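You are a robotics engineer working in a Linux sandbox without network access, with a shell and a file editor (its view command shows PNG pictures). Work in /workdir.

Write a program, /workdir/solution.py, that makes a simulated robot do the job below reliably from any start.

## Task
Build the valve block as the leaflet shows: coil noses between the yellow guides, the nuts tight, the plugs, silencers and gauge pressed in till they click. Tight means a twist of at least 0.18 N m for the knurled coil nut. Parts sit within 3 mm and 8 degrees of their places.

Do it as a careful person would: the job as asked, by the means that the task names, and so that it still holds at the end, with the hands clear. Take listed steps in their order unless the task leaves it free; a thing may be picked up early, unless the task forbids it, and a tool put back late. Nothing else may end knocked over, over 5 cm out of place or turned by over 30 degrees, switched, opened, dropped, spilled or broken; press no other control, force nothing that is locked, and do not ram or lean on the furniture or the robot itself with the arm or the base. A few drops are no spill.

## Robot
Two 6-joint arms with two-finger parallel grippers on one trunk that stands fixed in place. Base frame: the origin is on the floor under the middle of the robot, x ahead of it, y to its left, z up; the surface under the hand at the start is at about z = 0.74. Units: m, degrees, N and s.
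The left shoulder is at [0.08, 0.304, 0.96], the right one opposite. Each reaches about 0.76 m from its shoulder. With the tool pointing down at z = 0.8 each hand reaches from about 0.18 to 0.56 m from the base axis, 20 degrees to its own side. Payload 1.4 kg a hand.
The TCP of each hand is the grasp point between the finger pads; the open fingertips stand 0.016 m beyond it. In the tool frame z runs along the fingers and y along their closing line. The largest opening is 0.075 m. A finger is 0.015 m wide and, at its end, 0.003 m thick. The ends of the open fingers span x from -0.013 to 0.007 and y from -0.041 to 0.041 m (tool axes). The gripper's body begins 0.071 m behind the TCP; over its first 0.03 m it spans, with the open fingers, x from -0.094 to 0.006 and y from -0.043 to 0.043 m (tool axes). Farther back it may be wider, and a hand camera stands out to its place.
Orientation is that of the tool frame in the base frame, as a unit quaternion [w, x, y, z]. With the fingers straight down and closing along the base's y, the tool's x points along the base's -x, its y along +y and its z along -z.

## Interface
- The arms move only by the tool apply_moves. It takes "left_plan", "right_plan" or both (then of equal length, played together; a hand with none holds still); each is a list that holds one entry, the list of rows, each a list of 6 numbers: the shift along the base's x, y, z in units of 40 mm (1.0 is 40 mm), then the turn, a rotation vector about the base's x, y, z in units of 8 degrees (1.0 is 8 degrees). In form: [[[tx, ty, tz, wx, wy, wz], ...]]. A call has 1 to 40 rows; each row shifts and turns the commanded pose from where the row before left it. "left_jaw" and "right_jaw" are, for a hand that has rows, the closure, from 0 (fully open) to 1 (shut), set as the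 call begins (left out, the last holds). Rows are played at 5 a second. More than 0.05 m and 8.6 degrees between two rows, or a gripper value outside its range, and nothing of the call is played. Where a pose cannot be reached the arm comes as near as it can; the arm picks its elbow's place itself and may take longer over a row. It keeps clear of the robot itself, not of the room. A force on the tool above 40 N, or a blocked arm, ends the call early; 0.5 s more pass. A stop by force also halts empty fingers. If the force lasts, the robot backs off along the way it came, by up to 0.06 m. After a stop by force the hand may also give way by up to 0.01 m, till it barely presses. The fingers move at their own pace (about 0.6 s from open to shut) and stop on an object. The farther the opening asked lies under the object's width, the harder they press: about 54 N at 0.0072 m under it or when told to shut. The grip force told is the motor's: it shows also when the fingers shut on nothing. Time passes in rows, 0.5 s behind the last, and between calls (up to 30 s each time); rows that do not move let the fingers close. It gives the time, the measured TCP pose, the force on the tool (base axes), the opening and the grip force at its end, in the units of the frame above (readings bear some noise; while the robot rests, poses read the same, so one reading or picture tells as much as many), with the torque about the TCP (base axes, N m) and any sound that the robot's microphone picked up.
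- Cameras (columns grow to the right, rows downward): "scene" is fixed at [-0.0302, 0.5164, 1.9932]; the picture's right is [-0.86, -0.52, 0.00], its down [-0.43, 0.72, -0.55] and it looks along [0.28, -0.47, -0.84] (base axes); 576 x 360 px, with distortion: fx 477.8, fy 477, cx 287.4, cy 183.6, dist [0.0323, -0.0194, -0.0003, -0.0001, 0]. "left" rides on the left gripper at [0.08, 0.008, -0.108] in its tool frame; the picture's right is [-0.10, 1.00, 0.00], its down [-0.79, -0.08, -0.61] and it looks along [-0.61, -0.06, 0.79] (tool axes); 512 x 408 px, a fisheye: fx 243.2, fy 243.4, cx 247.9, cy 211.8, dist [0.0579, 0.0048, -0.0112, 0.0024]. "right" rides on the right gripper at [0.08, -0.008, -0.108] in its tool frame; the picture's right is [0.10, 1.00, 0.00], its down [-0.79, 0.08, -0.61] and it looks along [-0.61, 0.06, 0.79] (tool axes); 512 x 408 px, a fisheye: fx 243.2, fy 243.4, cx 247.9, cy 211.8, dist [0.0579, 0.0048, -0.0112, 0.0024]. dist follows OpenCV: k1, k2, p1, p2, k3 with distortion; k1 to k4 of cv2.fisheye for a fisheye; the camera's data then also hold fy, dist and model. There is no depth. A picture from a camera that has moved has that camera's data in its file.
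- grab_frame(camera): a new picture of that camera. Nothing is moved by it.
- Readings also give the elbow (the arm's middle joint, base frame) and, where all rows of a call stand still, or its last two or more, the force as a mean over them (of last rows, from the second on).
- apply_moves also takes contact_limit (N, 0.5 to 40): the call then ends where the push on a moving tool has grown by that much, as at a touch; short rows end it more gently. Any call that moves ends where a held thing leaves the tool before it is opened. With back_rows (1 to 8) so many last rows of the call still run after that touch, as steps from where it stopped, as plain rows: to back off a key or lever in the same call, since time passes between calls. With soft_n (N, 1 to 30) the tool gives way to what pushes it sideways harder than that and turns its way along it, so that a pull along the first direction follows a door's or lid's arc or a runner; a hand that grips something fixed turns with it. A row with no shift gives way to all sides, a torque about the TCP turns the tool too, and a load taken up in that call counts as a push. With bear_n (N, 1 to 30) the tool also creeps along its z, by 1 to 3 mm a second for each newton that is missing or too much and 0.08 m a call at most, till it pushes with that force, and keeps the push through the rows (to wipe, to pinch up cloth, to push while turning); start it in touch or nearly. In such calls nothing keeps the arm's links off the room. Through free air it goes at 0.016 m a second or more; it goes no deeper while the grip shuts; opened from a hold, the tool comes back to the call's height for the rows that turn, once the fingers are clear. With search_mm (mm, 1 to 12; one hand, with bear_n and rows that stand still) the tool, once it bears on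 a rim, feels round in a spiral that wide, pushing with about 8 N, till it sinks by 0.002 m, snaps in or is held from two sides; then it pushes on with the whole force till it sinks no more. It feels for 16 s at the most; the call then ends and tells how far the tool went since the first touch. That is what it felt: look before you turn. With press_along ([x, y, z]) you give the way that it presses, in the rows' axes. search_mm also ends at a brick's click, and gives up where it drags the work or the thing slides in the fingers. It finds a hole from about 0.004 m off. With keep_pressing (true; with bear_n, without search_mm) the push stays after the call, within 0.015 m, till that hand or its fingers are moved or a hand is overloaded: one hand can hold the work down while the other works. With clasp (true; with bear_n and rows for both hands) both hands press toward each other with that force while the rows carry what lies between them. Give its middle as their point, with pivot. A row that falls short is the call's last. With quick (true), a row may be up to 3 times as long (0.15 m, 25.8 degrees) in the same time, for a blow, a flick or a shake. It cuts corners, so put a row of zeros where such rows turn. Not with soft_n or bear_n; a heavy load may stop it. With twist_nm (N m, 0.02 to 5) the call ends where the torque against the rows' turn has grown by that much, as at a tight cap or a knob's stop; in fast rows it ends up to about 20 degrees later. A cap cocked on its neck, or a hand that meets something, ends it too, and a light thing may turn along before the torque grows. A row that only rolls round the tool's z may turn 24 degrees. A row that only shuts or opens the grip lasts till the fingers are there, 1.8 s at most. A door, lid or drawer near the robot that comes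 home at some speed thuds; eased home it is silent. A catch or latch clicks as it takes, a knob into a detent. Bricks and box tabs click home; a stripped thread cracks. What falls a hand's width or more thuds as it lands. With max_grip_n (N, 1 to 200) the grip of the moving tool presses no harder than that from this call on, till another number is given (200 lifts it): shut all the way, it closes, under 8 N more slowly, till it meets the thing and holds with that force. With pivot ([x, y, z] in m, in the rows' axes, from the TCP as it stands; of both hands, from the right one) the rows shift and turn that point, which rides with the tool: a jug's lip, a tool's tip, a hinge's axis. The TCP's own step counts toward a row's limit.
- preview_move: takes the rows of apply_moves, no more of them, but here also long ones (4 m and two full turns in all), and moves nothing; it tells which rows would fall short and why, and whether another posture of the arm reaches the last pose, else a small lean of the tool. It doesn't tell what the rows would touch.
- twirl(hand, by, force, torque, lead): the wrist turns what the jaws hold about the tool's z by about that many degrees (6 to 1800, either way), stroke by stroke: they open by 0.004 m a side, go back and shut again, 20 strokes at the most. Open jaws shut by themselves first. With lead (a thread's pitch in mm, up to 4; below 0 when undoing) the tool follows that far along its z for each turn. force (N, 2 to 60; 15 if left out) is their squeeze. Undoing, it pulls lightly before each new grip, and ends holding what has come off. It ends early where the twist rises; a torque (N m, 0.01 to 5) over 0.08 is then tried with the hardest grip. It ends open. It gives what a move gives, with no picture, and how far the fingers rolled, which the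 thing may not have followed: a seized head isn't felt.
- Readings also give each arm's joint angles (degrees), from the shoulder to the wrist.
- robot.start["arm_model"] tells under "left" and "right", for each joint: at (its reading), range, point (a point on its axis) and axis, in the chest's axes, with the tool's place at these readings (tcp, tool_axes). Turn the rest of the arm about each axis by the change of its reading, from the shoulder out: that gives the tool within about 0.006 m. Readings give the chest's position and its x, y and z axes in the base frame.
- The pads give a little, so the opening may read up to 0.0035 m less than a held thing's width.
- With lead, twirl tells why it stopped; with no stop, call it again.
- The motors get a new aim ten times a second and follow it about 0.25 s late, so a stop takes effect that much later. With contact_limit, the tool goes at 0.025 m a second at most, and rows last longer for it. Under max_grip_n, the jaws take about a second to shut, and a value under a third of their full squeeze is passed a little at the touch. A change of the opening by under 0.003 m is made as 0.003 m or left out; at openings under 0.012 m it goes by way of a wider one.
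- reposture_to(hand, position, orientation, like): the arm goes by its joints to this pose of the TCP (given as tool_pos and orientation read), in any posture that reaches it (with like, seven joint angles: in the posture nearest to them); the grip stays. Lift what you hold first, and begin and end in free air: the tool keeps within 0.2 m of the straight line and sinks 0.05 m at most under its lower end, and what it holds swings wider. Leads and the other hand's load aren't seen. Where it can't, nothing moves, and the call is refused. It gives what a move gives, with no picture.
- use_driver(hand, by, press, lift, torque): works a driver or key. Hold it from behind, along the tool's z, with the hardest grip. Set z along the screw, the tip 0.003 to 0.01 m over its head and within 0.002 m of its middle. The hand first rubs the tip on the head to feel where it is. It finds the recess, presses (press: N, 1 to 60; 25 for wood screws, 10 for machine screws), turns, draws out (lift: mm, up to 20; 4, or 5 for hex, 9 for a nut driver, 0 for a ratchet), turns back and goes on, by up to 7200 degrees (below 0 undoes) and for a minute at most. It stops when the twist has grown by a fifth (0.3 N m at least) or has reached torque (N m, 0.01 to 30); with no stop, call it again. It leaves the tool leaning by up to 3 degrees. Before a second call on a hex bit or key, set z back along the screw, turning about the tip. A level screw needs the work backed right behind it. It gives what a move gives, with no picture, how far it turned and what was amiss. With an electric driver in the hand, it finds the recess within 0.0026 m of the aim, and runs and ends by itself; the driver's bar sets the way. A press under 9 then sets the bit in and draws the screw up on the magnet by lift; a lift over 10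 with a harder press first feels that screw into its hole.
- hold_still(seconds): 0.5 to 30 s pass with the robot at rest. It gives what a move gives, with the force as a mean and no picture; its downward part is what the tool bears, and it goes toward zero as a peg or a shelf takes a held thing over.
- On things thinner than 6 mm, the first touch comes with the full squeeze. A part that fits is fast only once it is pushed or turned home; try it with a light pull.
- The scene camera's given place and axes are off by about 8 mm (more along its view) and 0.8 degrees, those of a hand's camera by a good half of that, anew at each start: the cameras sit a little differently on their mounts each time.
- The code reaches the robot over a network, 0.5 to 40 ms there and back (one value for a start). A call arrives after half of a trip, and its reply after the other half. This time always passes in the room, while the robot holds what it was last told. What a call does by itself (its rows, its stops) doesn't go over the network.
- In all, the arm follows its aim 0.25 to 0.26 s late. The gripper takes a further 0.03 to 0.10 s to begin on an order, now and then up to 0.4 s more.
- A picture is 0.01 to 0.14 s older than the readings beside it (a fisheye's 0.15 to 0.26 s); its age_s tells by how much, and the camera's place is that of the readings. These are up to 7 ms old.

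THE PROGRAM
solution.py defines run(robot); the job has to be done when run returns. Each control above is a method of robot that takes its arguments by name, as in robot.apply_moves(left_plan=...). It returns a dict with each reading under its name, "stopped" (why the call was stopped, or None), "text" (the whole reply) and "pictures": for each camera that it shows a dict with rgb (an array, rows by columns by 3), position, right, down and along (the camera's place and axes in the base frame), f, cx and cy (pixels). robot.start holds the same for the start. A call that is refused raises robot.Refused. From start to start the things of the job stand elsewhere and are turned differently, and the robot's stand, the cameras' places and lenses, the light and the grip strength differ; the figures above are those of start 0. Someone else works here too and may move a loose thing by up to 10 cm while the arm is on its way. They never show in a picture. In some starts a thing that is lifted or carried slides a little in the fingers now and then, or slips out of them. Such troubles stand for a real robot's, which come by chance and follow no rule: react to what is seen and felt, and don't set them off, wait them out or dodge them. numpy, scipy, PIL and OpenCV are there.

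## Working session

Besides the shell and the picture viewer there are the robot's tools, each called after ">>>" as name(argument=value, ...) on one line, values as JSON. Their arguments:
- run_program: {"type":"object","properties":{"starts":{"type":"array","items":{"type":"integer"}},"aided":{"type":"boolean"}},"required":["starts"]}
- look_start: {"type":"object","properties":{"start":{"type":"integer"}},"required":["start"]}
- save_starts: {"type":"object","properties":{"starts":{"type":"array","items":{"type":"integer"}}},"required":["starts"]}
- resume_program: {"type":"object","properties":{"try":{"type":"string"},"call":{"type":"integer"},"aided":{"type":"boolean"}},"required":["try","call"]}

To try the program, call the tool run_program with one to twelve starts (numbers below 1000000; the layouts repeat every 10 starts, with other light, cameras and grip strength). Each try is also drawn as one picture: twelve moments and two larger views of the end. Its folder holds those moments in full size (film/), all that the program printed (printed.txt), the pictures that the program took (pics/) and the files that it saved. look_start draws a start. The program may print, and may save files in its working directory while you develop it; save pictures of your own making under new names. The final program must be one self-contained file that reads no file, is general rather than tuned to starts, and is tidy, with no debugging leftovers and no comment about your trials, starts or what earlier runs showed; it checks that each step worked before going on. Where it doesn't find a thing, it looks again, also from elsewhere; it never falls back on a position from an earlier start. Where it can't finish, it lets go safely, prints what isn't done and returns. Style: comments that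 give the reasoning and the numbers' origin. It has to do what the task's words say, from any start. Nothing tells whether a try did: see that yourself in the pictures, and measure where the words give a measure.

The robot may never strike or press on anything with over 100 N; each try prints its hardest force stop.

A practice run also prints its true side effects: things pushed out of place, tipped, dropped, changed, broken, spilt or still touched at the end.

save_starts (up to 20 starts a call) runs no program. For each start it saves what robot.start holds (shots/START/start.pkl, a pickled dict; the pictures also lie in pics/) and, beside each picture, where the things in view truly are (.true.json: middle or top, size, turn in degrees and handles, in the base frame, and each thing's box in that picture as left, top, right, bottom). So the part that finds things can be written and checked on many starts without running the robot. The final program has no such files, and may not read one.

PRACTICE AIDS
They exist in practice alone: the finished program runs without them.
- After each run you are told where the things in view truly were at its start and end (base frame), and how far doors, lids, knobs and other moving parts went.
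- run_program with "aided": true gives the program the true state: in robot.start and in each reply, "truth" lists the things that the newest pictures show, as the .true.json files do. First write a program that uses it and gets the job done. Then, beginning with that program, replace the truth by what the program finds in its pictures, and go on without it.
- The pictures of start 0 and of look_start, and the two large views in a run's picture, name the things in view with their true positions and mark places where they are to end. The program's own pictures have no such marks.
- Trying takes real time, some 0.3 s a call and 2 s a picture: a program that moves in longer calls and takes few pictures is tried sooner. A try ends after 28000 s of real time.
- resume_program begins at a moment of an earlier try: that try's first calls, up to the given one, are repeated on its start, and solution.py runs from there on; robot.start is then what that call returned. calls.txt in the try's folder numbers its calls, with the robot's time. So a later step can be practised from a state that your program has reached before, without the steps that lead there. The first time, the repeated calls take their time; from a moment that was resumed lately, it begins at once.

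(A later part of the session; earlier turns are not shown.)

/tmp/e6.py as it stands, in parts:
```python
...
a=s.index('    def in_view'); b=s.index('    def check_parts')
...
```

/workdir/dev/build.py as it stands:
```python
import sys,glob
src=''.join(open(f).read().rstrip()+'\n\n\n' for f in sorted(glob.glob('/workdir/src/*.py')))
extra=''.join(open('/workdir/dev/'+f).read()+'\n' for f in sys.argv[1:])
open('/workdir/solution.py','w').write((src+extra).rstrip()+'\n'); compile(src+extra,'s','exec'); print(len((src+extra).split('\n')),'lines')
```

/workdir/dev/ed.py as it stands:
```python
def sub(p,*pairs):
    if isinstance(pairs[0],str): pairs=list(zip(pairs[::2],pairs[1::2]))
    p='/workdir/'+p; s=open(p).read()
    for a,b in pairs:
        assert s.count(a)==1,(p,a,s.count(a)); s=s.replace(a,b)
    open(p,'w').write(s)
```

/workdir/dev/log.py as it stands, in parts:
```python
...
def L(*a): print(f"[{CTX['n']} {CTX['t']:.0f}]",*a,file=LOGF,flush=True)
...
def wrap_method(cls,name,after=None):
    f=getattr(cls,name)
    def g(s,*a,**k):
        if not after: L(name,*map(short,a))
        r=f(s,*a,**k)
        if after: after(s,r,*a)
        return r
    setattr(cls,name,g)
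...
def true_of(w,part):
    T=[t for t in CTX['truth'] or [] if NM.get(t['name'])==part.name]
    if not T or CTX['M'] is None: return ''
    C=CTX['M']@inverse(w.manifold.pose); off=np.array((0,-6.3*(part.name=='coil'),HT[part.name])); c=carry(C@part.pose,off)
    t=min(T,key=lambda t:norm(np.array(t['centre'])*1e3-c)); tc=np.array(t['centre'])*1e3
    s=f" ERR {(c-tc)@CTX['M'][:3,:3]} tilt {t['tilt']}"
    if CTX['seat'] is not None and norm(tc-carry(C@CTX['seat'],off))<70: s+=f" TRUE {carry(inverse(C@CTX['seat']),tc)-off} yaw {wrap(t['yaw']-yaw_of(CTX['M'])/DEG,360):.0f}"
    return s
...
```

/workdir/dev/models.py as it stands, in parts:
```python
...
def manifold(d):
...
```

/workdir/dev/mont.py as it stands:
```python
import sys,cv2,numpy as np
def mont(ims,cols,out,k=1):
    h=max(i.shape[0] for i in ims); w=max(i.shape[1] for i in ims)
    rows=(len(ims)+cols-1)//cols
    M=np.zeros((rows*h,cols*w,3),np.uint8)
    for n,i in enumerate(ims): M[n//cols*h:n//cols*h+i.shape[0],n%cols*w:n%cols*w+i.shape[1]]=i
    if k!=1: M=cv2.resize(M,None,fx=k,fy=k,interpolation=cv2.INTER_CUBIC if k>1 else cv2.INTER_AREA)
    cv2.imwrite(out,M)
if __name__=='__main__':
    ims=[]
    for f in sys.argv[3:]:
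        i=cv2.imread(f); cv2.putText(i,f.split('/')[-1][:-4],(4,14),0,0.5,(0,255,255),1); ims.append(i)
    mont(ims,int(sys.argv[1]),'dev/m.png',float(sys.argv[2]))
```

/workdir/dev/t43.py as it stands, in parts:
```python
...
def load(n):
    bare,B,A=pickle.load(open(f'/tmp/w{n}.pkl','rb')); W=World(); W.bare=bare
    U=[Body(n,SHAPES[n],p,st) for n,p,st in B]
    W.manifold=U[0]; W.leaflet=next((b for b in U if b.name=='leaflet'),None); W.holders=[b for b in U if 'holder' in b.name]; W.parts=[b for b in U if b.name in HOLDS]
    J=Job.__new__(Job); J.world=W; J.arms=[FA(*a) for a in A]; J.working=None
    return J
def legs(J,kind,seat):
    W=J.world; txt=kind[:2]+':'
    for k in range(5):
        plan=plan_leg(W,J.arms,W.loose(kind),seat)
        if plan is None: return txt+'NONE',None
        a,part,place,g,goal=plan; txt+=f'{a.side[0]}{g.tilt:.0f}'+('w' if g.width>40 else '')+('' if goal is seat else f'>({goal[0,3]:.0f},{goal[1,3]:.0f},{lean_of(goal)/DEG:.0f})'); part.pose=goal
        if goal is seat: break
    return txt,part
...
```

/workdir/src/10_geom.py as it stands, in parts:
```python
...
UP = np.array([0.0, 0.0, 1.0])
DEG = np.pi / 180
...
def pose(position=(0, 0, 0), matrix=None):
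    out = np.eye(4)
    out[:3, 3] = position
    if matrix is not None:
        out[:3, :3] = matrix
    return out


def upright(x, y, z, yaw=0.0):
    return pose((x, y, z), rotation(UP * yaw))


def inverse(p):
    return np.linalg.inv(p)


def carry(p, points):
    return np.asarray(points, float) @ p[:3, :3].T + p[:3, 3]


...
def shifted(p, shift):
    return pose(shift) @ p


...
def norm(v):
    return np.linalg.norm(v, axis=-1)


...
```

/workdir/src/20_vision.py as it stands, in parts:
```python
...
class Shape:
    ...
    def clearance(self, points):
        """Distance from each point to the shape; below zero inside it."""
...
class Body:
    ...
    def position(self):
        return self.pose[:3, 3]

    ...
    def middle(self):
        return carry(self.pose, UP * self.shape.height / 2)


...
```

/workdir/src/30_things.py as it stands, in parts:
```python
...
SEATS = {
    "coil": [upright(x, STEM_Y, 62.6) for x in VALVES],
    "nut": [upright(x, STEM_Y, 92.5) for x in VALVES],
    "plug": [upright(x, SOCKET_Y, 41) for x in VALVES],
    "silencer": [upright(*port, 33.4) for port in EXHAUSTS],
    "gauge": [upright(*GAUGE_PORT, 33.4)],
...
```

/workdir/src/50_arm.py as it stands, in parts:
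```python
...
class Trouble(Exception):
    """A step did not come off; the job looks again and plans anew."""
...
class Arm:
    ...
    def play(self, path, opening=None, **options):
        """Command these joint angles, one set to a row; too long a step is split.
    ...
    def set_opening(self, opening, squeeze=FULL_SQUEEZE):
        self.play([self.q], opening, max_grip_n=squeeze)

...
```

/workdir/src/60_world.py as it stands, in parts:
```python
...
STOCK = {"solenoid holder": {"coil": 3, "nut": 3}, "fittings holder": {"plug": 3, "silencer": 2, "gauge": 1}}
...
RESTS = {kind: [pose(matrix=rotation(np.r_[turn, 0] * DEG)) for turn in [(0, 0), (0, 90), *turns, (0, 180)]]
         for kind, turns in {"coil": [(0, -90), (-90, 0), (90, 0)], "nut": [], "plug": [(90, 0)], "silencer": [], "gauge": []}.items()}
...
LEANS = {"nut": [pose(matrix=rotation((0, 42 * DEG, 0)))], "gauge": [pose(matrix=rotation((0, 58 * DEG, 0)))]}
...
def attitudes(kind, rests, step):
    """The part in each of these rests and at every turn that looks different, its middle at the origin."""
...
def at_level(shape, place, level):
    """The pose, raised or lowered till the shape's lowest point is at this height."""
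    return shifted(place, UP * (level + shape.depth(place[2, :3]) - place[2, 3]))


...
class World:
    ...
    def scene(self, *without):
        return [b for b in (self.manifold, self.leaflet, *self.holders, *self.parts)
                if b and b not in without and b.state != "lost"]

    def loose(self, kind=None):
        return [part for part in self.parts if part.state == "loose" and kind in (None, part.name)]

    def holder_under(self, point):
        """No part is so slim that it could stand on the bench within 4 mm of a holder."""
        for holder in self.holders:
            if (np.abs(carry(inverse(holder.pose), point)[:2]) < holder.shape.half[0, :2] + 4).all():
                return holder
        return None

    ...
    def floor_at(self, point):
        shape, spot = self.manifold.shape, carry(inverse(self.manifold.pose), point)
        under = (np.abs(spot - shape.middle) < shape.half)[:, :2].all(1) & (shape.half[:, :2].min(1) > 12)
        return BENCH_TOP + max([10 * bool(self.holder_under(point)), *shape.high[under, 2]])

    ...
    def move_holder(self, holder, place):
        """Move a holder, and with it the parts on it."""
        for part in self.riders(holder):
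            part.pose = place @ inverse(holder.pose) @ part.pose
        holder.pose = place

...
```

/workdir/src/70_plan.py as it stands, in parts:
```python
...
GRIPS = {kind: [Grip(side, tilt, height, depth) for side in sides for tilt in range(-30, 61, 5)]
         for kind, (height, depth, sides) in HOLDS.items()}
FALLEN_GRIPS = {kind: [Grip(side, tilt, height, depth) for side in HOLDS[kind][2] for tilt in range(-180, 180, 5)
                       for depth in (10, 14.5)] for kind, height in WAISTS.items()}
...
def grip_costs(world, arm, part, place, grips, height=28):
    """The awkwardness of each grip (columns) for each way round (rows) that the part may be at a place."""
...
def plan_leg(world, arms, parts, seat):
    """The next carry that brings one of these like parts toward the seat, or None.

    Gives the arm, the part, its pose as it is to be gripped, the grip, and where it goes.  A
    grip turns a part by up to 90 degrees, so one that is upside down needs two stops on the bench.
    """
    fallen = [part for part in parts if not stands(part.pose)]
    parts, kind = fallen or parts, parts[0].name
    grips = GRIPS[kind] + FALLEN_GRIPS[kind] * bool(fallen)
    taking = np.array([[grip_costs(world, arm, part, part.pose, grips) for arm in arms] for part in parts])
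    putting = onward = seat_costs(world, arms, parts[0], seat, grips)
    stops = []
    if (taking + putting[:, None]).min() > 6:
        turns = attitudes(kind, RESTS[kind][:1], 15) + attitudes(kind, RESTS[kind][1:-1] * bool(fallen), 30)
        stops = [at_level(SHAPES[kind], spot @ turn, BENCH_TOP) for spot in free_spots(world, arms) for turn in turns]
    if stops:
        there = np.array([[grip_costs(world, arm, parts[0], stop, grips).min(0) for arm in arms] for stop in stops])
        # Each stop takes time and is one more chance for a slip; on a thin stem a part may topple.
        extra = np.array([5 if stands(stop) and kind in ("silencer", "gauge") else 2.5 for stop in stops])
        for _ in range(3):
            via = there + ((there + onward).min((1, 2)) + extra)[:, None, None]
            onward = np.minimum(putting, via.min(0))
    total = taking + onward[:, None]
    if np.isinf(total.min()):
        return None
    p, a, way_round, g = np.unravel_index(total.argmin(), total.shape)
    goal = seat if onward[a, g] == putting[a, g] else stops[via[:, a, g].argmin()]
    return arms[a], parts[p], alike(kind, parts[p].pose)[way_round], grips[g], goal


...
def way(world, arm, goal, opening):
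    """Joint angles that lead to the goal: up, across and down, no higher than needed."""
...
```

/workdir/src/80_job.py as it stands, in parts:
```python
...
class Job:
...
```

```bash
cd /workdir/dev; cat > t44.py <<'E'
from t43 import *
rng=np.random.default_rng(int(sys.argv[1]))
for s in sys.argv[1:]:
  for kind in SEATS:
    for ri,rest in enumerate(RESTS[kind][1:]+LEANS.get(kind,[])):
        J=load(s); W=J.world; part=W.loose(kind)[0]; seat=W.manifold.pose@SEATS[kind][rng.integers(len(SEATS[kind]))]
        h=W.holder_under(part.middle)
        while 1:
            p=h.position+rng.uniform(0,1)*(W.manifold.position-h.position)+np.r_[rng.normal(size=2)*50,0]
            part.pose=at_level(part.shape,upright(*p,rng.uniform(0,6.3))@rest@pose(-UP*part.shape.height/2),W.floor_at(p))
            pts=carry(part.pose,np.vstack([part.shape.corners*.9+.1*UP*part.shape.height/2,[UP*part.shape.height/2]]))
            if min(b.shape.clearance(carry(inverse(b.pose),pts[pts[:,2]>W.floor_at(p)+1])).min() for b in W.scene(part))>0: break
        t0=time.time(); where=part.middle.round(); txt,_=legs(J,kind,seat); print(s,kind,ri,where,txt,round(time.time()-t0),flush=True)
E
export OMP_NUM_THREADS=1; (timeout 500 python3 t44.py 10 14 > /tmp/a.txt 2>&1 & timeout 500 python3 t44.py 11 19 > /tmp/b.txt 2>&1; wait; cat /tmp/a.txt /tmp/b.txt)
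```

```text
10 coil 0 [468.  35. 762.] co:r-40w>(380,-50,0)r10 15
10 coil 1 [554.  84. 762.] co:l115w>(272,13,90)r50w>(390,0,0)r10 35
10 coil 2 [533.  -9. 765.] co:r115>(290,-125,90)r50 19
10 coil 3 [533. -12. 777.] co:r120>(282,97,90)l50 21
10 coil 4 [530. -56. 755.] co:l-130>(290,95,90)l40 20
10 nut 0 [437. -82. 752.] nu:l-40>(280,0,0)r0 19
10 nut 1 [589.  50. 758.] nu:NONE 18
10 nut 2 [516. -71. 752.] nu:r15 3
10 plug 0 [ 533. -413.  760.] pl:NONE 9
10 plug 1 [ 405. -278.  748.] pl:NONE 9
10 plug 2 [ 360. -250.  765.] pl:r-130>(403,-17,90)r50 10
10 silencer 0 [ 529. -347.  758.] si:r-40 16
10 silencer 1 [ 451. -340.  762.] si:NONE 17
10 gauge 0 [ 499. -449.  769.] ga:r125>(279,92,90)l45 25
10 gauge 1 [ 538. -392.  771.] ga:r140>(290,89,90)l45 24
10 gauge 2 [ 437. -244.  796.] ga:r40 5
14 coil 0 [525. 199. 752.] co:l115w>(282,-97,90)r50w>(390,60,0)r25 33
14 coil 1 [502. 291. 762.] co:l105w>(282,-97,90)r50w 16
14 coil 2 [513. 287. 765.] co:NONE 19
14 coil 3 [481. 113. 767.] co:l-40>(280,0,0)r30w 20
14 coil 4 [397. 227. 755.] co:l-130>(382,47,90)l45 20
14 nut 0 [429. -43. 762.] nu:r140>(290,102,90)l45 16
14 nut 1 [447.  74. 748.] nu:l140>(290,-102,90)r45 16
14 nut 2 [447. 229. 762.] nu:r75>(286,-103,90)r45 15
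14 plug 0 [ 619. -252.  760.] pl:NONE 8
14 plug 1 [ 575. -227.  758.] pl:r110>(273,-13,90)l50 20
14 plug 2 [ 600. -184.  755.] pl:NONE 9
14 silencer 0 [ 395. -167.  748.] si:r-50>(280,0,0)r15 18
14 silencer 1 [ 405. -169.  762.] si:r-130>(290,-88,90)r50 22
11 coil 0 [622. 224. 752.] co:NONE 16
11 coil 1 [558. 123. 793.] co:l-70w>(282,-13,90)l50w 16
11 coil 2 [566. 322. 765.] co:l-35>(300,110,0)l10 16
11 coil 3 [611. 396. 777.] co:NONE 15
11 coil 4 [514. 160. 818.] co:r-120w>(280,-95,90)r50w>(400,-10,0)l10 34
11 nut 0 [464. 164. 815.] nu:l-30 2
11 nut 1 [600. 189. 748.] nu:NONE 14
11 nut 2 [489.  45. 814.] nu:l50 13
11 plug 0 [396. -66. 750.] pl:r90>(277,-7,90)l50 9
11 plug 1 [433. -87. 758.] pl:r-45>(280,-110,0)l30 10
11 plug 2 [567.  82. 796.] pl:l-120>(293,97,90)l50 16
11 silencer 0 [ 502. -115.  758.] si:r105>(279,-19,90)l50 17
11 silencer 1 [ 403. -147.  772.] si:l-125>(300,88,90)l50 18
11 gauge 0 [426.  34. 759.] ga:l50 2
11 gauge 1 [527. -17. 794.] ga:r-135>(280,-89,90)r45 15
11 gauge 2 [492. -35. 788.] ga:r25 3
19 coil 0 [595.  96. 762.] co:NONE 20
19 coil 1 [645. 140. 752.] co:NONE 21
19 coil 2 [508.  76. 765.] co:l-40>(310,10,0)r10 20
19 coil 3 [489.  13. 767.] co:l-40>(420,20,0)r15 23
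19 coil 4 [486. -11. 755.] co:l-130>(328,133,90)l50>(310,10,0)r15 44
19 nut 0 [547. 168. 762.] nu:l55 20
19 nut 1 [480.  71. 748.] nu:NONE 21
19 nut 2 [470. -50. 752.] nu:r-20 21
19 plug 0 [ 494. -192.  813.] pl:NONE 12
19 plug 1 [ 547. -312.  758.] pl:r-85>(433,23,90)r50 20
19 plug 2 [ 466. -237.  755.] pl:r-130>(300,-85,90)r50 11
19 silencer 0 [ 556. -263.  748.] si:r90>(291,-1,90)l50 26
```

```bash
cd /workdir/dev; cat > t44.py <<'E'
from t43 import *
import lib
rng=np.random.default_rng(int(sys.argv[1]))
for s in sys.argv[1:]:
  for kind in SEATS:
    for ri,rest in list(enumerate(RESTS[kind][1:]+LEANS.get(kind,[])))*3:
        J=load(s); W=J.world; part=W.loose(kind)[0]; seat=W.manifold.pose@SEATS[kind][rng.integers(len(SEATS[kind]))]
        h=W.holder_under(part.middle)
        while 1:
            p=h.position+rng.uniform(0,1)*(W.manifold.position-h.position)+np.r_[rng.normal(size=2)*40,0]
            part.pose=at_level(part.shape,upright(*p,rng.uniform(0,6.3))@rest@pose(-UP*part.shape.height/2),W.floor_at(p))
            pts=carry(part.pose,np.vstack([part.shape.corners*.9+.1*UP*part.shape.height/2,[UP*part.shape.height/2]]))
            if min(b.shape.clearance(carry(inverse(b.pose),pts[pts[:,2]>W.floor_at(p)+1])).min() for b in W.scene(part))>0: break
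        grips=GRIPS[kind]+FALLEN_GRIPS[kind]
        tk=np.array([grip_costs(W,a,part,part.pose,grips) for a in J.arms]).min((0,1)); ok=[g for g,c in zip(grips,tk) if np.isfinite(c)]
        near=min(b.shape.clearance(carry(inverse(b.pose),part.middle[None]+UP*10))[0] for b in W.scene(part))
        print(s,kind,ri,part.middle.round(),f'near {near:.0f} reach {min(norm((part.middle-a.shoulder)[:2]) for a in J.arms):.0f}',len(ok),sorted({g.tilt for g in ok})[::3],flush=True)
E
export OMP_NUM_THREADS=1; (timeout 500 python3 t44.py 10 14 > /tmp/a.txt 2>&1 & timeout 500 python3 t44.py 11 19 > /tmp/b.txt 2>&1; wait; cat /tmp/a.txt /tmp/b.txt > /tmp/c.txt; wc -l /tmp/c.txt; grep ' 0 \[\]' /tmp/c.txt)
```

```text
192 /tmp/c.txt
10 coil 1 [514.  99. 762.] near 22 reach 497 0 []
10 plug 1 [ 440. -171.  810.] near 6 reach 401 0 []
10 plug 2 [ 432. -393.  755.] near 18 reach 383 0 []
10 plug 0 [ 522. -394.  760.] near 20 reach 471 0 []
10 plug 0 [ 483. -333.  750.] near 16 reach 424 0 []
10 silencer 0 [ 435. -451.  748.] near 13 reach 404 0 []
14 coil 0 [525.  87. 793.] near 14 reach 512 0 []
14 coil 1 [436. 315. 762.] near 22 reach 377 0 []
14 coil 2 [513. 318. 765.] near 8 reach 454 0 []
14 coil 3 [512. 289. 777.] near 16 reach 453 0 []
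14 plug 2 [525.  51. 796.] near 13 reach 528 0 []
14 plug 1 [ 578. -180.  748.] near 11 reach 531 0 []
14 plug 1 [574. -66. 748.] near 24 reach 565 0 []
14 silencer 0 [536.  -1. 810.] near 2 reach 562 0 []
11 coil 0 [610. 229. 752.] near 35 reach 555 0 []
11 coil 1 [615. 211. 752.] near 37 reach 562 0 []
11 coil 2 [606. 387. 765.] near 25 reach 554 0 []
11 coil 1 [610. 417. 762.] near 22 reach 563 0 []
11 coil 2 [596. 348. 765.] near 16 reach 538 0 []
11 nut 0 [678. 379. 752.] near 14 reach 623 0 []
11 nut 1 [695. 339. 748.] near 15 reach 636 0 []
11 nut 1 [584. 225. 748.] near 10 reach 530 0 []
11 plug 1 [455. -76. 748.] near 10 reach 454 0 []
11 plug 0 [504. -64. 750.] near 12 reach 503 0 []
11 plug 1 [468. -46. 748.] near 9 reach 481 0 []
11 silencer 0 [503. -91. 758.] near 18 reach 490 0 []
11 silencer 0 [505. -28. 780.] near 7 reach 522 0 []
19 coil 2 [540.  59. 755.] near 16 reach 538 0 []
19 coil 3 [560. 119. 777.] near 18 reach 531 0 []
19 coil 3 [615.   1. 767.] near 69 reach 631 0 []
19 coil 4 [518. 123. 765.] near 11 reach 491 0 []
19 nut 0 [594.  56. 752.] near 17 reach 588 0 []
19 plug 0 [ 592. -280.  750.] near 18 reach 532 0 []
19 plug 0 [ 532. -217.  813.] near 17 reach 479 0 []
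19 gauge 1 [ 638. -282.  761.] near 31 reach 579 0 []
```

```bash
cd /workdir/dev; cat > xc.py <<'E'
# drop + moved-thing experiment
RNG=None; DONE=set()
for k in SEATS: SEATS[k]=SEATS[k][:2]
Job.tighten=lambda s,nut,seat:CTX.update(skip=True)
_ms=Job.measure
def measure(s,part,seat):
    if CTX.pop('skip',False): return 0
    return _ms(s,part,seat)
Job.measure=measure
_go=Job.go
def go(s,arm,goal,opening=None):
    global RNG
    if RNG is None: RNG=np.random.default_rng(int(abs(s.world.manifold.position[0])*1e3))
    if arm.held and arm.held.name not in DONE:
        DONE.add(arm.held.name); path=way(s.world,arm,goal,arm.opening); cut=int(RNG.uniform(0,.9)**2*len(path))
        arm.play([*path[:cut+1],path[cut]]); part=arm.held; L('DROP',part.name,part.middle); CTX['part']=part
        part.state,arm.held='lost',None; arm.set_opening(arm.opening+25); arm.play([arm.q]*4); arm.set_opening(0)
        raise Trouble('dropped on purpose')
    _go(s,arm,goal,opening)
Job.go=go
_fe=Job.fetch
def fetch(s,kind,seat):
    w=s.world
    if any(p.name==kind and p.state=='home' for p in w.parts) and (kind,1) not in DONE:
        DONE.add((kind,1)); a=RNG.uniform(0,6.3); d=np.array([np.cos(a),np.sin(a),0])*RNG.uniform(30,95)
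        if kind in('coil','plug'):
            h=[h for h in w.holders if kind in STOCK[h.name]][0]; t=RNG.uniform(-25,25); w.move_holder(h,shifted(h.pose@upright(0,0,0,t*DEG),d)); L('PERTURB holder',d,t)
        else:
            for p in w.loose(kind): p.pose=shifted(p.pose,d)
            L('PERTURB',kind,d)
    return _fe(s,kind,seat)
Job.fetch=fetch
def after_hunt(s,r,part): L('HUNTED',part.name,part.middle,'up',part.pose[2,:3],true_of(s.world,part))
wrap_method(Job,'hunt',after_hunt)
def after_mo(s,r,views,part): L('MAKEOUT',r,part.middle,'up',part.pose[2,:3],true_of(s,part))
wrap_method(World,'make_out',after_mo)
def after_fp(s,r,view,part,*a): L('  findpart',part.name,r,part.middle if r else '',true_of(s,part) if r else '')
wrap_method(World,'find_part',after_fp)
E
python3 - <<'E'
from ed import sub
sub('src/70_plan.py','attitudes(kind, RESTS[kind][1:-1] * bool(fallen), 30)','attitudes(kind, RESTS[kind][1:] * bool(fallen), 30)')
E
cd ..; python3 dev/build.py log.py xc.py
```

```text
2134 lines
```

>>> run_program(starts=[20,21,22,23,24,25,26,27], aided=true)

```text
start 20: the program ran to its end; ended at 1377 s after 313 calls; force stops 0; side effects: none; picture: runs/016_start20/film.png
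truly, at the start (base frame, m): valve manifold middle [0.448, -0.192, 0.791], turned 7.0 degrees; solenoid coil middle [0.538, 0.142, 0.765], turned -73.0 degrees; solenoid coil middle [0.555, 0.085, 0.765], turned -73.0 degrees; solenoid coil middle [0.572, 0.027, 0.765], turned -73.0 degrees; knurled coil nut middle [0.474, 0.123, 0.758], turned -73.0 degrees; knurled coil nut middle [0.492, 0.066, 0.758], turned -73.0 degrees; knurled coil nut middle [0.509, 0.023, 0.759], turned 107.0 degrees; indicator plug middle [0.455, -0.372, 0.764], turned -90.0 degrees; indicator plug middle [0.445, -0.417, 0.764], turned -118.0 degrees; indicator plug middle [0.443, -0.496, 0.764], turned 96.0 degrees; silencer middle [0.521, -0.372, 0.773], turned -90.0 degrees; silencer middle [0.522, -0.432, 0.773], turned -90.0 degrees; pressure gauge middle [0.522, -0.492, 0.771], turned -90.0 degrees; fittings holder middle [0.492, -0.432, 0.752], turned -90.0 degrees; solenoid holder middle [0.526, 0.076, 0.749], turned -73.0 degrees
truly, at the end (base frame, m): valve manifold middle [0.448, -0.192, 0.791], turned 7.0 degrees; solenoid coil middle [0.538, 0.142, 0.765], turned -73.0 degrees; solenoid coil middle [0.555, 0.085, 0.765], turned -73.0 degrees; solenoid coil middle [0.419, -0.151, 0.812], turned -173.0 degrees; knurled coil nut middle [0.474, 0.123, 0.758], turned -73.0 degrees; knurled coil nut middle [0.492, 0.066, 0.758], turned -73.0 degrees; knurled coil nut middle [0.509, 0.023, 0.759], turned 107.0 degrees; indicator plug middle [0.455, -0.372, 0.764], turned -90.0 degrees; indicator plug middle [0.445, -0.417, 0.764], turned -118.0 degrees; indicator plug middle [0.443, -0.496, 0.764], turned 96.0 degrees; silencer middle [0.521, -0.372, 0.773], turned -90.0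 degrees; silencer middle [0.522, -0.432, 0.773], turned -90.0 degrees; pressure gauge middle [0.522, -0.492, 0.771], turned -90.0 degrees; solenoid holder middle [0.526, 0.076, 0.749], turned -73.0 degrees; fittings holder middle [0.492, -0.432, 0.752], turned -90.0 degrees
Giving up: a step failed again and again
Not done: 2 of 2 coils.
Not done: 2 of 2 nuts.
Not done: 2 of 2 plugs.
Not done: 2 of 2 silencers.
Not done: 1 of 1 gauges.

start 21: the program ran to its end; ended at 982 s after 391 calls; force stops 0; side effects: none; picture: runs/016_start21/film.png
truly, at the start (base frame, m): valve manifold middle [0.53, 0.104, 0.791], turned 99.0 degrees; solenoid coil middle [0.598, 0.462, 0.765], turned -70.0 degrees; solenoid coil middle [0.618, 0.406, 0.765], turned -70.0 degrees; solenoid coil middle [0.639, 0.349, 0.765], turned -70.0 degrees; knurled coil nut middle [0.541, 0.462, 0.758], turned -47.0 degrees; knurled coil nut middle [0.556, 0.383, 0.758], turned -70.0 degrees; knurled coil nut middle [0.577, 0.327, 0.758], turned -70.0 degrees; indicator plug middle [0.435, -0.125, 0.764], turned -74.0 degrees; indicator plug middle [0.452, -0.182, 0.764], turned -74.0 degrees; indicator plug middle [0.469, -0.24, 0.764], turned -74.0 degrees; silencer middle [0.498, -0.106, 0.773], turned -74.0 degrees; silencer middle [0.515, -0.163, 0.773], turned -74.0 degrees; pressure gauge middle [0.532, -0.221, 0.771], turned -74.0 degrees; fittings holder middle [0.486, -0.172, 0.752], turned -74.0 degrees; solenoid holder middle [0.59, 0.396, 0.749], turned -70.0 degrees
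truly, at the end (base frame, m): valve manifold middle [0.53, 0.104, 0.791], turned 99.0 degrees; solenoid coil middle [0.519, 0.043, 0.817], turned 99.0 degrees; solenoid coil middle [0.51, 0.101, 0.817], turned 99.0 degrees; solenoid coil middle [0.639, 0.349, 0.765], turned -70.0 degrees; knurled coil nut middle [0.504, 0.1, 0.847], turned 98.0 degrees; knurled coil nut middle [0.728, 0.067, 0.753], turned 22.0 degrees; knurled coil nut middle [0.577, 0.327, 0.758], turned -70.0 degrees; indicator plug middle [0.302, -0.002, 0.748], turned 123.0 degrees; indicator plug middle [0.452, -0.182, 0.764], turned -74.0 degrees; indicator plug middle [0.469, -0.24, 0.764], turned -74.0 degrees; silencer middle [0.498, -0.106, 0.773], turned -74.0 degrees; silencer middle [0.515, -0.163, 0.773], turned -74.0 degrees; pressure gauge middle [0.532, -0.221, 0.771], turned -74.0 degrees; fittings holder middle [0.486, -0.172, 0.752], turned -74.0 degrees
Giving up: a step failed again and again
Not done: 2 of 2 plugs.
Not done: 2 of 2 silencers.
Not done: 1 of 1 gauges.

start 22: the program ran to its end; ended at 1384 s after 606 calls; force stops 0; side effects: none; picture: runs/016_start22/film.png
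truly, at the start (base frame, m): valve manifold middle [0.439, -0.182, 0.791], turned -2.0 degrees; solenoid coil middle [0.453, 0.282, 0.765], turned -66.0 degrees; solenoid coil middle [0.477, 0.227, 0.765], turned -66.0 degrees; solenoid coil middle [0.502, 0.172, 0.765], turned -66.0 degrees; knurled coil nut middle [0.393, 0.255, 0.758], turned -66.0 degrees; knurled coil nut middle [0.403, 0.189, 0.758], turned 56.0 degrees; knurled coil nut middle [0.425, 0.133, 0.758], turned 112.0 degrees; indicator plug middle [0.432, -0.316, 0.764], turned -80.0 degrees; indicator plug middle [0.442, -0.375, 0.764], turned -80.0 degrees; indicator plug middle [0.452, -0.434, 0.764], turned -80.0 degrees; silencer middle [0.497, -0.305, 0.773], turned -80.0 degrees; silencer middle [0.507, -0.364, 0.773], turned -80.0 degrees; pressure gauge middle [0.517, -0.423, 0.771], turned -80.0 degrees; fittings holder middle [0.477, -0.369, 0.752], turned -80.0 degrees; solenoid holder middle [0.45, 0.215, 0.749], turned -66.0 degrees
truly, at the end (base frame, m): valve manifold middle [0.439, -0.182, 0.791], turned -2.0 degrees; solenoid coil middle [0.382, -0.159, 0.817], turned -2.0 degrees; solenoid coil middle [0.477, 0.227, 0.765], turned -66.0 degrees; solenoid coil middle [0.439, -0.162, 0.817], turned -2.0 degrees; knurled coil nut middle [0.393, 0.255, 0.758], turned -66.0 degrees; knurled coil nut middle [0.382, -0.153, 0.847], turned -108.0 degrees; knurled coil nut middle [0.44, -0.156, 0.847], turned 5.0 degrees; indicator plug middle [0.352, -0.342, 0.754], turned 12.0 degrees; indicator plug middle [0.322, -0.293, 0.754], turned 2.0 degrees; indicator plug middle [0.379, -0.217, 0.794], turned 178.0 degrees; silencer middle [0.497, -0.305, 0.773], turned -80.0 degrees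; silencer middle [0.507, -0.364, 0.773], turned -80.0 degrees; pressure gauge middle [0.517, -0.423, 0.771], turned -80.0 degrees; solenoid holder middle [0.45, 0.215, 0.749], turned -66.0 degrees; fittings holder middle [0.477, -0.369, 0.752], turned -80.0 degrees
Giving up: a step failed again and again
Not done: 1 of 2 plugs.
Not done: 2 of 2 silencers.
Not done: 1 of 1 gauges.

start 23: the program ran to its end; ended at 1162 s after 412 calls; force stops 0; side effects: none; picture: runs/016_start23/film.png
truly, at the start (base frame, m): valve manifold middle [0.548, 0.109, 0.791], turned 94.0 degrees; solenoid coil middle [0.649, 0.446, 0.765], turned -103.0 degrees; solenoid coil middle [0.636, 0.388, 0.765], turned -103.0 degrees; solenoid coil middle [0.622, 0.329, 0.765], turned -103.0 degrees; knurled coil nut middle [0.564, 0.447, 0.758], turned -176.0 degrees; knurled coil nut middle [0.571, 0.403, 0.758], turned -103.0 degrees; knurled coil nut middle [0.558, 0.344, 0.758], turned -103.0 degrees; indicator plug middle [0.443, -0.126, 0.764], turned -77.0 degrees; indicator plug middle [0.441, -0.204, 0.764], turned 158.0 degrees; indicator plug middle [0.469, -0.243, 0.764], turned -77.0 degrees; silencer middle [0.507, -0.112, 0.773], turned -77.0 degrees; silencer middle [0.521, -0.17, 0.773], turned -77.0 degrees; pressure gauge middle [0.534, -0.229, 0.771], turned -77.0 degrees; fittings holder middle [0.491, -0.177, 0.752], turned -77.0 degrees
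truly, at the end (base frame, m): valve manifold middle [0.549, 0.109, 0.791], turned 94.0 degrees; solenoid coil middle [0.649, 0.446, 0.765], turned -103.0 degrees; solenoid coil middle [0.636, 0.388, 0.765], turned -103.0 degrees; solenoid coil middle [0.301, 0.191, 0.761], turned -6.0 degrees; knurled coil nut middle [0.564, 0.447, 0.758], turned -176.0 degrees; knurled coil nut middle [0.571, 0.403, 0.758], turned -103.0 degrees; knurled coil nut middle [0.558, 0.344, 0.758], turned -103.0 degrees; indicator plug middle [0.443, -0.126, 0.764], turned -77.0 degrees; indicator plug middle [0.441, -0.204, 0.764], turned 158.0 degrees; indicator plug middle [0.469, -0.243, 0.764], turned -77.0 degrees; silencer middle [0.507, -0.112, 0.773], turned -77.0 degrees; silencer middle [0.521, -0.17, 0.773], turned -77.0 degrees; pressure gauge middle [0.534, -0.229, 0.771], turned -77.0 degrees; fittings holder middle [0.491, -0.177, 0.752], turned -77.0 degrees; solenoid holder middle [0.606, 0.395, 0.749], turned -103.0 degrees
Giving up: a step failed again and again
Not done: 2 of 2 coils.
Not done: 2 of 2 nuts.
Not done: 2 of 2 plugs.
Not done: 2 of 2 silencers.
Not done: 1 of 1 gauges.

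start 24: the program ran to its end; ended at 3028 s after 1114 calls; force stops 0; side effects: none; picture: runs/016_start24/film.png
truly, at the start (base frame, m): valve manifold middle [0.546, -0.014, 0.791], turned -127.0 degrees; solenoid coil middle [0.544, 0.328, 0.765], turned -158.0 degrees; solenoid coil middle [0.523, 0.284, 0.765], turned -122.0 degrees; solenoid coil middle [0.491, 0.233, 0.765], turned -122.0 degrees; knurled coil nut middle [0.499, 0.369, 0.758], turned -122.0 degrees; knurled coil nut middle [0.448, 0.321, 0.758], turned 79.0 degrees; knurled coil nut middle [0.435, 0.268, 0.758], turned -122.0 degrees; indicator plug middle [0.561, -0.243, 0.764], turned -99.0 degrees; indicator plug middle [0.552, -0.302, 0.764], turned -99.0 degrees; indicator plug middle [0.543, -0.361, 0.764], turned -99.0 degrees; silencer middle [0.627, -0.253, 0.773], turned -99.0 degrees; silencer middle [0.617, -0.313, 0.773], turned -99.0 degrees; pressure gauge middle [0.608, -0.372, 0.771], turned -99.0 degrees; solenoid holder middle [0.498, 0.299, 0.749], turned -122.0 degrees; fittings holder middle [0.588, -0.308, 0.752], turned -99.0 degrees
truly, at the end (base frame, m): valve manifold middle [0.547, -0.014, 0.791], turned -127.0 degrees; solenoid coil middle [0.544, 0.328, 0.765], turned -158.0 degrees; solenoid coil middle [0.563, -0.026, 0.817], turned -128.0 degrees; solenoid coil middle [0.597, 0.02, 0.817], turned -126.0 degrees; knurled coil nut middle [0.567, -0.03, 0.84], turned 39.0 degrees; knurled coil nut middle [0.602, 0.017, 0.847], turned 68.0 degrees; knurled coil nut middle [0.435, 0.268, 0.758], turned -122.0 degrees; indicator plug middle [0.561, -0.243, 0.764], turned -99.0 degrees; indicator plug middle [0.551, 0.055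, 0.794], turned 53.0 degrees; indicator plug middle [0.516, 0.009, 0.795], turned -127.0 degrees; silencer middle [0.478, -0.11, 0.796], turned -102.0 degrees; silencer middle [0.51, -0.134, 0.796], turned -87.0 degrees; pressure gauge middle [0.635, 0.067, 0.794], turned 8.0 degrees; solenoid holder middle [0.498, 0.3, 0.749], turned -122.0 degrees; fittings holder middle [0.587, -0.308, 0.752], turned -99.0 degrees

start 25: the program ran to its end; ended at 915 s after 373 calls; force stops 0; side effects: none; picture: runs/016_start25/film.png
truly, at the start (base frame, m): valve manifold middle [0.557, 0.02, 0.791], turned -144.0 degrees; solenoid coil middle [0.531, 0.372, 0.765], turned -64.0 degrees; solenoid coil middle [0.557, 0.318, 0.765], turned -64.0 degrees; solenoid coil middle [0.583, 0.264, 0.765], turned -64.0 degrees; knurled coil nut middle [0.471, 0.344, 0.758], turned -64.0 degrees; knurled coil nut middle [0.497, 0.29, 0.758], turned -64.0 degrees; knurled coil nut middle [0.499, 0.243, 0.758], turned 47.0 degrees; indicator plug middle [0.443, -0.22, 0.764], turned -100.0 degrees; indicator plug middle [0.423, -0.259, 0.764], turned 97.0 degrees; indicator plug middle [0.421, -0.338, 0.764], turned -100.0 degrees; silencer middle [0.508, -0.232, 0.773], turned -100.0 degrees; silencer middle [0.497, -0.291, 0.773], turned -100.0 degrees; pressure gauge middle [0.486, -0.35, 0.771], turned -100.0 degrees; fittings holder middle [0.467, -0.285, 0.752], turned -100.0 degrees; solenoid holder middle [0.53, 0.305, 0.749], turned -64.0 degrees
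truly, at the end (base frame, m): valve manifold middle [0.557, 0.02, 0.791], turned -144.0 degrees; solenoid coil middle [0.615, 0.039, 0.817], turned -143.0 degrees; solenoid coil middle [0.557, 0.32, 0.765], turned -65.0 degrees; solenoid coil middle [0.569, 0.004, 0.817], turned -144.0 degrees; knurled coil nut middle [0.573, -0.001, 0.847], turned 161.0 degrees; knurled coil nut middle [0.497, 0.29, 0.758], turned -64.0 degrees; knurled coil nut middle [0.619, 0.034, 0.847], turned 73.0 degrees; indicator plug middle [0.443, -0.22, 0.764], turned -100.0 degrees; indicator plug middle [0.498, -0.267, 0.758], turned -162.0 degrees; indicator plug middle [0.421, -0.338, 0.764], turned -100.0 degrees; silencer middle [0.508, -0.232, 0.773], turned -100.0 degrees; silencer middle [0.497, -0.291, 0.773], turned -100.0 degrees; pressure gauge middle [0.486, -0.35, 0.771], turned -100.0 degrees; fittings holder middle [0.467, -0.285, 0.752], turned -100.0 degrees; solenoid holder middle [0.53, 0.305, 0.749], turned -64.0 degrees
Giving up: a step failed again and again
Not done: 2 of 2 plugs.
Not done: 2 of 2 silencers.
Not done: 1 of 1 gauges.

start 26: the program ran to its end; ended at 1546 s after 340 calls; force stops 0; side effects: none; picture: runs/016_start26/film.png
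truly, at the start (base frame, m): valve manifold middle [0.454, -0.18, 0.791], turned 157.0 degrees; solenoid coil middle [0.565, 0.172, 0.765], turned -59.0 degrees; solenoid coil middle [0.586, 0.11, 0.765], turned -116.0 degrees; solenoid coil middle [0.627, 0.069, 0.765], turned -59.0 degrees; knurled coil nut middle [0.514, 0.153, 0.759], turned -87.0 degrees; knurled coil nut middle [0.539, 0.087, 0.758], turned -59.0 degrees; knurled coil nut middle [0.57, 0.035, 0.758], turned -59.0 degrees; indicator plug middle [0.442, -0.346, 0.764], turned 161.0 degrees; indicator plug middle [0.425, -0.403, 0.764], turned -89.0 degrees; indicator plug middle [0.426, -0.463, 0.764], turned -89.0 degrees; silencer middle [0.489, -0.342, 0.773], turned -89.0 degrees; silencer middle [0.489, -0.386, 0.773], turned -47.0 degrees; pressure gauge middle [0.492, -0.462, 0.771], turned -89.0 degrees; fittings holder middle [0.461, -0.403, 0.752], turned -89.0 degrees; solenoid holder middle [0.57, 0.105, 0.749], turned -59.0 degrees
truly, at the end (base frame, m): valve manifold middle [0.454, -0.18, 0.791], turned 157.0 degrees; solenoid coil middle [0.55, 0.179, 0.768], turned -47.0 degrees; solenoid coil middle [0.586, 0.11, 0.765], turned -116.0 degrees; solenoid coil middle [0.627, 0.069, 0.765], turned -59.0 degrees; knurled coil nut middle [0.514, 0.153, 0.759], turned -87.0 degrees; knurled coil nut middle [0.539, 0.087, 0.758], turned -59.0 degrees; knurled coil nut middle [0.57, 0.035, 0.758], turned -59.0 degrees; indicator plug middle [0.442, -0.346, 0.764], turned 161.0 degrees; indicator plug middle [0.425, -0.403, 0.764], turned -89.0 degrees; indicator plug middle [0.426, -0.463, 0.764], turned -89.0 degrees; silencer middle [0.489, -0.342, 0.773], turned -89.0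 degrees; silencer middle [0.489, -0.386, 0.773], turned -47.0 degrees; pressure gauge middle [0.492, -0.462, 0.771], turned -89.0 degrees; fittings holder middle [0.461, -0.403, 0.752], turned -89.0 degrees; solenoid holder middle [0.57, 0.105, 0.749], turned -59.0 degrees
Giving up: a step failed again and again
Not done: 2 of 2 coils.
Not done: 2 of 2 nuts.
Not done: 2 of 2 plugs.
Not done: 2 of 2 silencers.
Not done: 1 of 1 gauges.

start 27: the program ran to its end; ended at 2555 s after 951 calls; force stops 0; side effects: none; picture: runs/016_start27/film.png
truly, at the start (base frame, m): valve manifold middle [0.585, 0.125, 0.791], turned -167.0 degrees; solenoid coil middle [0.599, 0.459, 0.765], turned -114.0 degrees; solenoid coil middle [0.575, 0.404, 0.765], turned -114.0 degrees; solenoid coil middle [0.55, 0.35, 0.765], turned -114.0 degrees; knurled coil nut middle [0.523, 0.483, 0.758], turned -18.0 degrees; knurled coil nut middle [0.514, 0.431, 0.758], turned -114.0 degrees; knurled coil nut middle [0.49, 0.376, 0.758], turned -114.0 degrees; indicator plug middle [0.522, -0.077, 0.764], turned -118.0 degrees; indicator plug middle [0.493, -0.13, 0.764], turned -118.0 degrees; indicator plug middle [0.465, -0.183, 0.764], turned -118.0 degrees; silencer middle [0.58, -0.109, 0.773], turned -118.0 degrees; silencer middle [0.558, -0.177, 0.773], turned -102.0 degrees; pressure gauge middle [0.523, -0.214, 0.771], turned -118.0 degrees; solenoid holder middle [0.547, 0.417, 0.749], turned -114.0 degrees; fittings holder middle [0.525, -0.147, 0.752], turned -118.0 degrees
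truly, at the end (base frame, m): valve manifold middle [0.585, 0.125, 0.791], turned -167.0 degrees; solenoid coil middle [0.599, 0.459, 0.765], turned -114.0 degrees; solenoid coil middle [0.589, 0.106, 0.817], turned -167.0 degrees; solenoid coil middle [0.645, 0.119, 0.817], turned -167.0 degrees; knurled coil nut middle [0.591, 0.1, 0.847], turned -116.0 degrees; knurled coil nut middle [0.647, 0.113, 0.847], turned -127.0 degrees; knurled coil nut middle [0.583, 0.224, 0.748], turned 67.0 degrees; indicator plug middle [0.576, 0.162, 0.795], turned -167.0 degrees; indicator plug middle [0.493, -0.13, 0.764], turned -118.0 degrees; indicator plug middle [0.632, 0.175, 0.794], turned -167.0 degrees; silencer middle [0.58, -0.109, 0.773], turned -118.0 degrees; silencer middle [0.549, -0.143, 0.758], turned 70.0 degrees; pressure gauge middle [0.523, -0.214, 0.771], turned -118.0 degrees; fittings holder middle [0.525, -0.147, 0.752], turned -118.0 degrees; solenoid holder middle [0.547, 0.417, 0.749], turned -114.0 degrees
Giving up: a step failed again and again
Not done: 2 of 2 silencers.
Not done: 1 of 1 gauges.
```

```bash
cd /workdir; cat > dev/ev.sh <<'E'
#!/bin/bash
grep -E "DROP|HUNTED|MAKEOUT|TROUBLE|PERTURB|findpart.*True|\] take |Traceback|Error|set_down|inspect" /workdir/runs/$1/log.txt | awk '/DROP/{f=1} f' | sed -E 's/ +/ /g; s/\[ /[/g; s/ \]/]/g; s/; the commanded.*//; s/\. / /g; s/\.\]/]/g' | cut -c1-${2:-130} | awk '{k=$0; sub(/^[^]]*\]/,"",k); if(k!=p)print; p=k}'
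E
chmod +x dev/ev.sh; for s in 20 23 26; do echo == $s; dev/ev.sh 016_start$s | head -32; done
```

```text
== 20
[0 0] DROP coil [435.7 -165.2 880.2]
[0 0] TROUBLE dropped on purpose
[0 0] findpart coil True [426 -149.2 791.4] 
[0 0] MAKEOUT False [426 -149.2 806.4] up [0 0 1] 
[0 0] findpart coil True [443.7 -144.9 793] 
[0 0] MAKEOUT True [423 -159.6 807.8] up [0 1 -0] 
[0 0] HUNTED coil [423 -159.6 807.8] up [0 1 -0] 
[0 0] take right coil w24 tilt-95 [423 -145 808]
[0 0] TROUBLE the fingers missed the coil
[0 0] take right coil w24 tilt-95 [424 -141 808]
[0 0] findpart coil True [444.3 -161.8 796] 
[0 0] MAKEOUT False [444.3 -161.8 811.1] up [0 0 1] 
[0 0] TROUBLE a coil is nowhere to be seen
[0 0] findpart coil True [417.4 -160.7 807.7] 
[0 0] MAKEOUT True [421.5 -163.5 795.9] up [-0 -0 -1] 
[0 0] HUNTED coil [421.5 -163.5 795.9] up [-0 -0 -1] 
[0 0] take right coil w24 tilt-160 [421 -164 811]
[0 0] findpart coil True [417.7 -160 807.2] 
[0 0] MAKEOUT True [420.8 -163.6 796.1] up [0 -1 0] 
[0 0] HUNTED coil [420.8 -163.6 796.1] up [0 -1 0] 
[0 0] take right coil w24 tilt105 [406 -166 796]
[0 0] findpart coil True [423.6 -159.8 808.9] 
[0 0] MAKEOUT True [417.4 -161.5 792.7] up [-1 0 0] 
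[0 0] HUNTED coil [417.4 -161.5 792.7] up [-1 0 0] 
[0 0] TROUBLE no grip brings a coil to its place
[0 0] findpart coil True [554.9 85.2 764.9] 
[0 0] MAKEOUT True [555 84.9 764.8] up [0 -0 1] 
[0 0] HUNTED coil [555 84.9 764.8] up [0 -0 1] 
[0 0] findpart coil True [417.9 -159.8 807] 
[0 0] MAKEOUT True [417.3 -160 807.1] up [-0 1 -0.1] 
[0 0] HUNTED coil [417.3 -160 807.1] up [-0 1 -0.1] 
[0 0] findpart coil True [535.3 141.4 764.9] 
== 23
[0 0] DROP coil [585.9 339.3 780.6]
[0 0] TROUBLE dropped on purpose
[0 0] findpart coil True [583 339.7 765.1] 
[0 0] MAKEOUT True [578.3 339.8 775.7] up [-0.1 1 0.1] 
[0 0] HUNTED coil [578.3 339.8 775.7] up [-0.1 1 0.1] 
[0 0] take left coil w24 tilt-30 [593 338 775]
[0 0] set_down left [290 0 740]
[0 0] take left coil w24 tilt25 [292 0 740]
[0 0] TROUBLE the coil does not go in
[0 0] set_down left [280 170 740]
[0 0] take left coil w24 tilt25 [280 170 740]
[0 0] TROUBLE the coil does not go in
[0 0] set_down left [280 170 740]
[0 0] take left coil w24 tilt25 [277 169 740]
[0 0] TROUBLE the coil does not go in
[0 0] set_down left [280 170 740]
[0 0] take left coil w24 tilt25 [278 171 740]
[0 0] TROUBLE the coil does not go in
[0 0] set_down left [280 170 740]
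[0 0] take left coil w24 tilt25 [279 170 740]
[0 0] TROUBLE the coil does not go in
[0 0] TROUBLE a step failed again and again
[0 0] set_down left [280 170 740]
== 26
[0 0] DROP coil [580.3 156.6 789]
[0 0] TROUBLE dropped on purpose
[0 0] findpart coil True [568.9 166.1 765.5] 
[0 0] MAKEOUT False [568.9 166.1 780.5] up [0 0 1] 
[0 0] findpart coil True [177.3 146.6 766.8] 
[0 0] findpart coil True [172.6 223.6 755] 
[0 0] findpart coil True [448.7 -255.7 807] 
[0 0] MAKEOUT False [448.7 -255.7 822] up [0 0 1] 
[0 0] TROUBLE a coil is nowhere to be seen
[0 0] findpart coil True [448.8 -255.7 807.1] 
[0 0] MAKEOUT False [448.8 -255.7 822.1] up [0 0 1] 
[0 0] findpart coil True [178.9 150.2 766.8] 
[0 0] findpart coil True [569.6 163 765.1] 
[0 0] MAKEOUT False [569.6 163 780.2] up [0 0 1] 
[0 0] findpart coil True [175.6 243.5 755.1] 
[0 0] TROUBLE a coil is nowhere to be seen
[0 0] findpart coil True [175.3 242.9 755.1] 
[0 0] findpart coil True [172.9 135.5 755.2] 
[0 0] MAKEOUT False [172.9 135.5 770.2] up [0 0 1] 
[0 0] findpart coil True [574.4 180 765] 
[0 0] MAKEOUT False [574.4 180 780] up [0 0 1] 
[0 0] findpart coil True [568.9 160.7 765] 
[0 0] MAKEOUT False [568.9 160.7 780] up [0 0 1] 
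[0 0] findpart coil True [448.5 -255.6 807.2] 
[0 0] MAKEOUT False [448.5 -255.6 822.2] up [0 0 1] 
[0 0] TROUBLE a coil is nowhere to be seen
[0 0] findpart coil True [449.4 -255.8 807.1] 
[0 0] MAKEOUT False [449.4 -255.8 822.1] up [0 0 1] 
[0 0] findpart coil True [174.2 -90.4 767] 
[0 0] MAKEOUT False [174.2 -90.4 782] up [0 0 1] 
[0 0] findpart coil True [173.9 133.1 755.2] 
[0 0] MAKEOUT False [173.9 133.1 770.2] up [0 0 1] 
```

```bash
cd /workdir; ls runs/016_start23 runs/016_start23/pics | head -40 | tr '\n' ' '; for s in 21 22 25 27 24; do echo == $s; dev/ev.sh 016_start$s | sed 's/^\[0 0\] //' | grep -v "^findpart\|^HUNTED" | head -42 | cut -c1-70 | paste - - | column -t -s$'\t'; done
```

```text
runs/016_start23: calls.txt film film.png log.txt pics printed.txt solution.py  runs/016_start23/pics: 000_left.json 000_left.png 000_right.json 000_right.png 000_scene.json 000_scene.png 005_left.json 005_left.png 007_right.json 007_right.png 010_left.json 010_left.png 014_right.json 014_right.png 019_right.json 019_right.png 023_left.json 023_left.png 026_left.json 026_left.png 028_left.json 028_left.png 030_left.json 030_left.png 044_left.json 044_left.png 047_left.json 047_left.png 049_left.json 049_left.png == 21
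== 22
== 25
== 27
== 24bash: column: command not found
bash: column: command not found
bash: column: command not found
bash: column: command not found
bash: column: command not found
```

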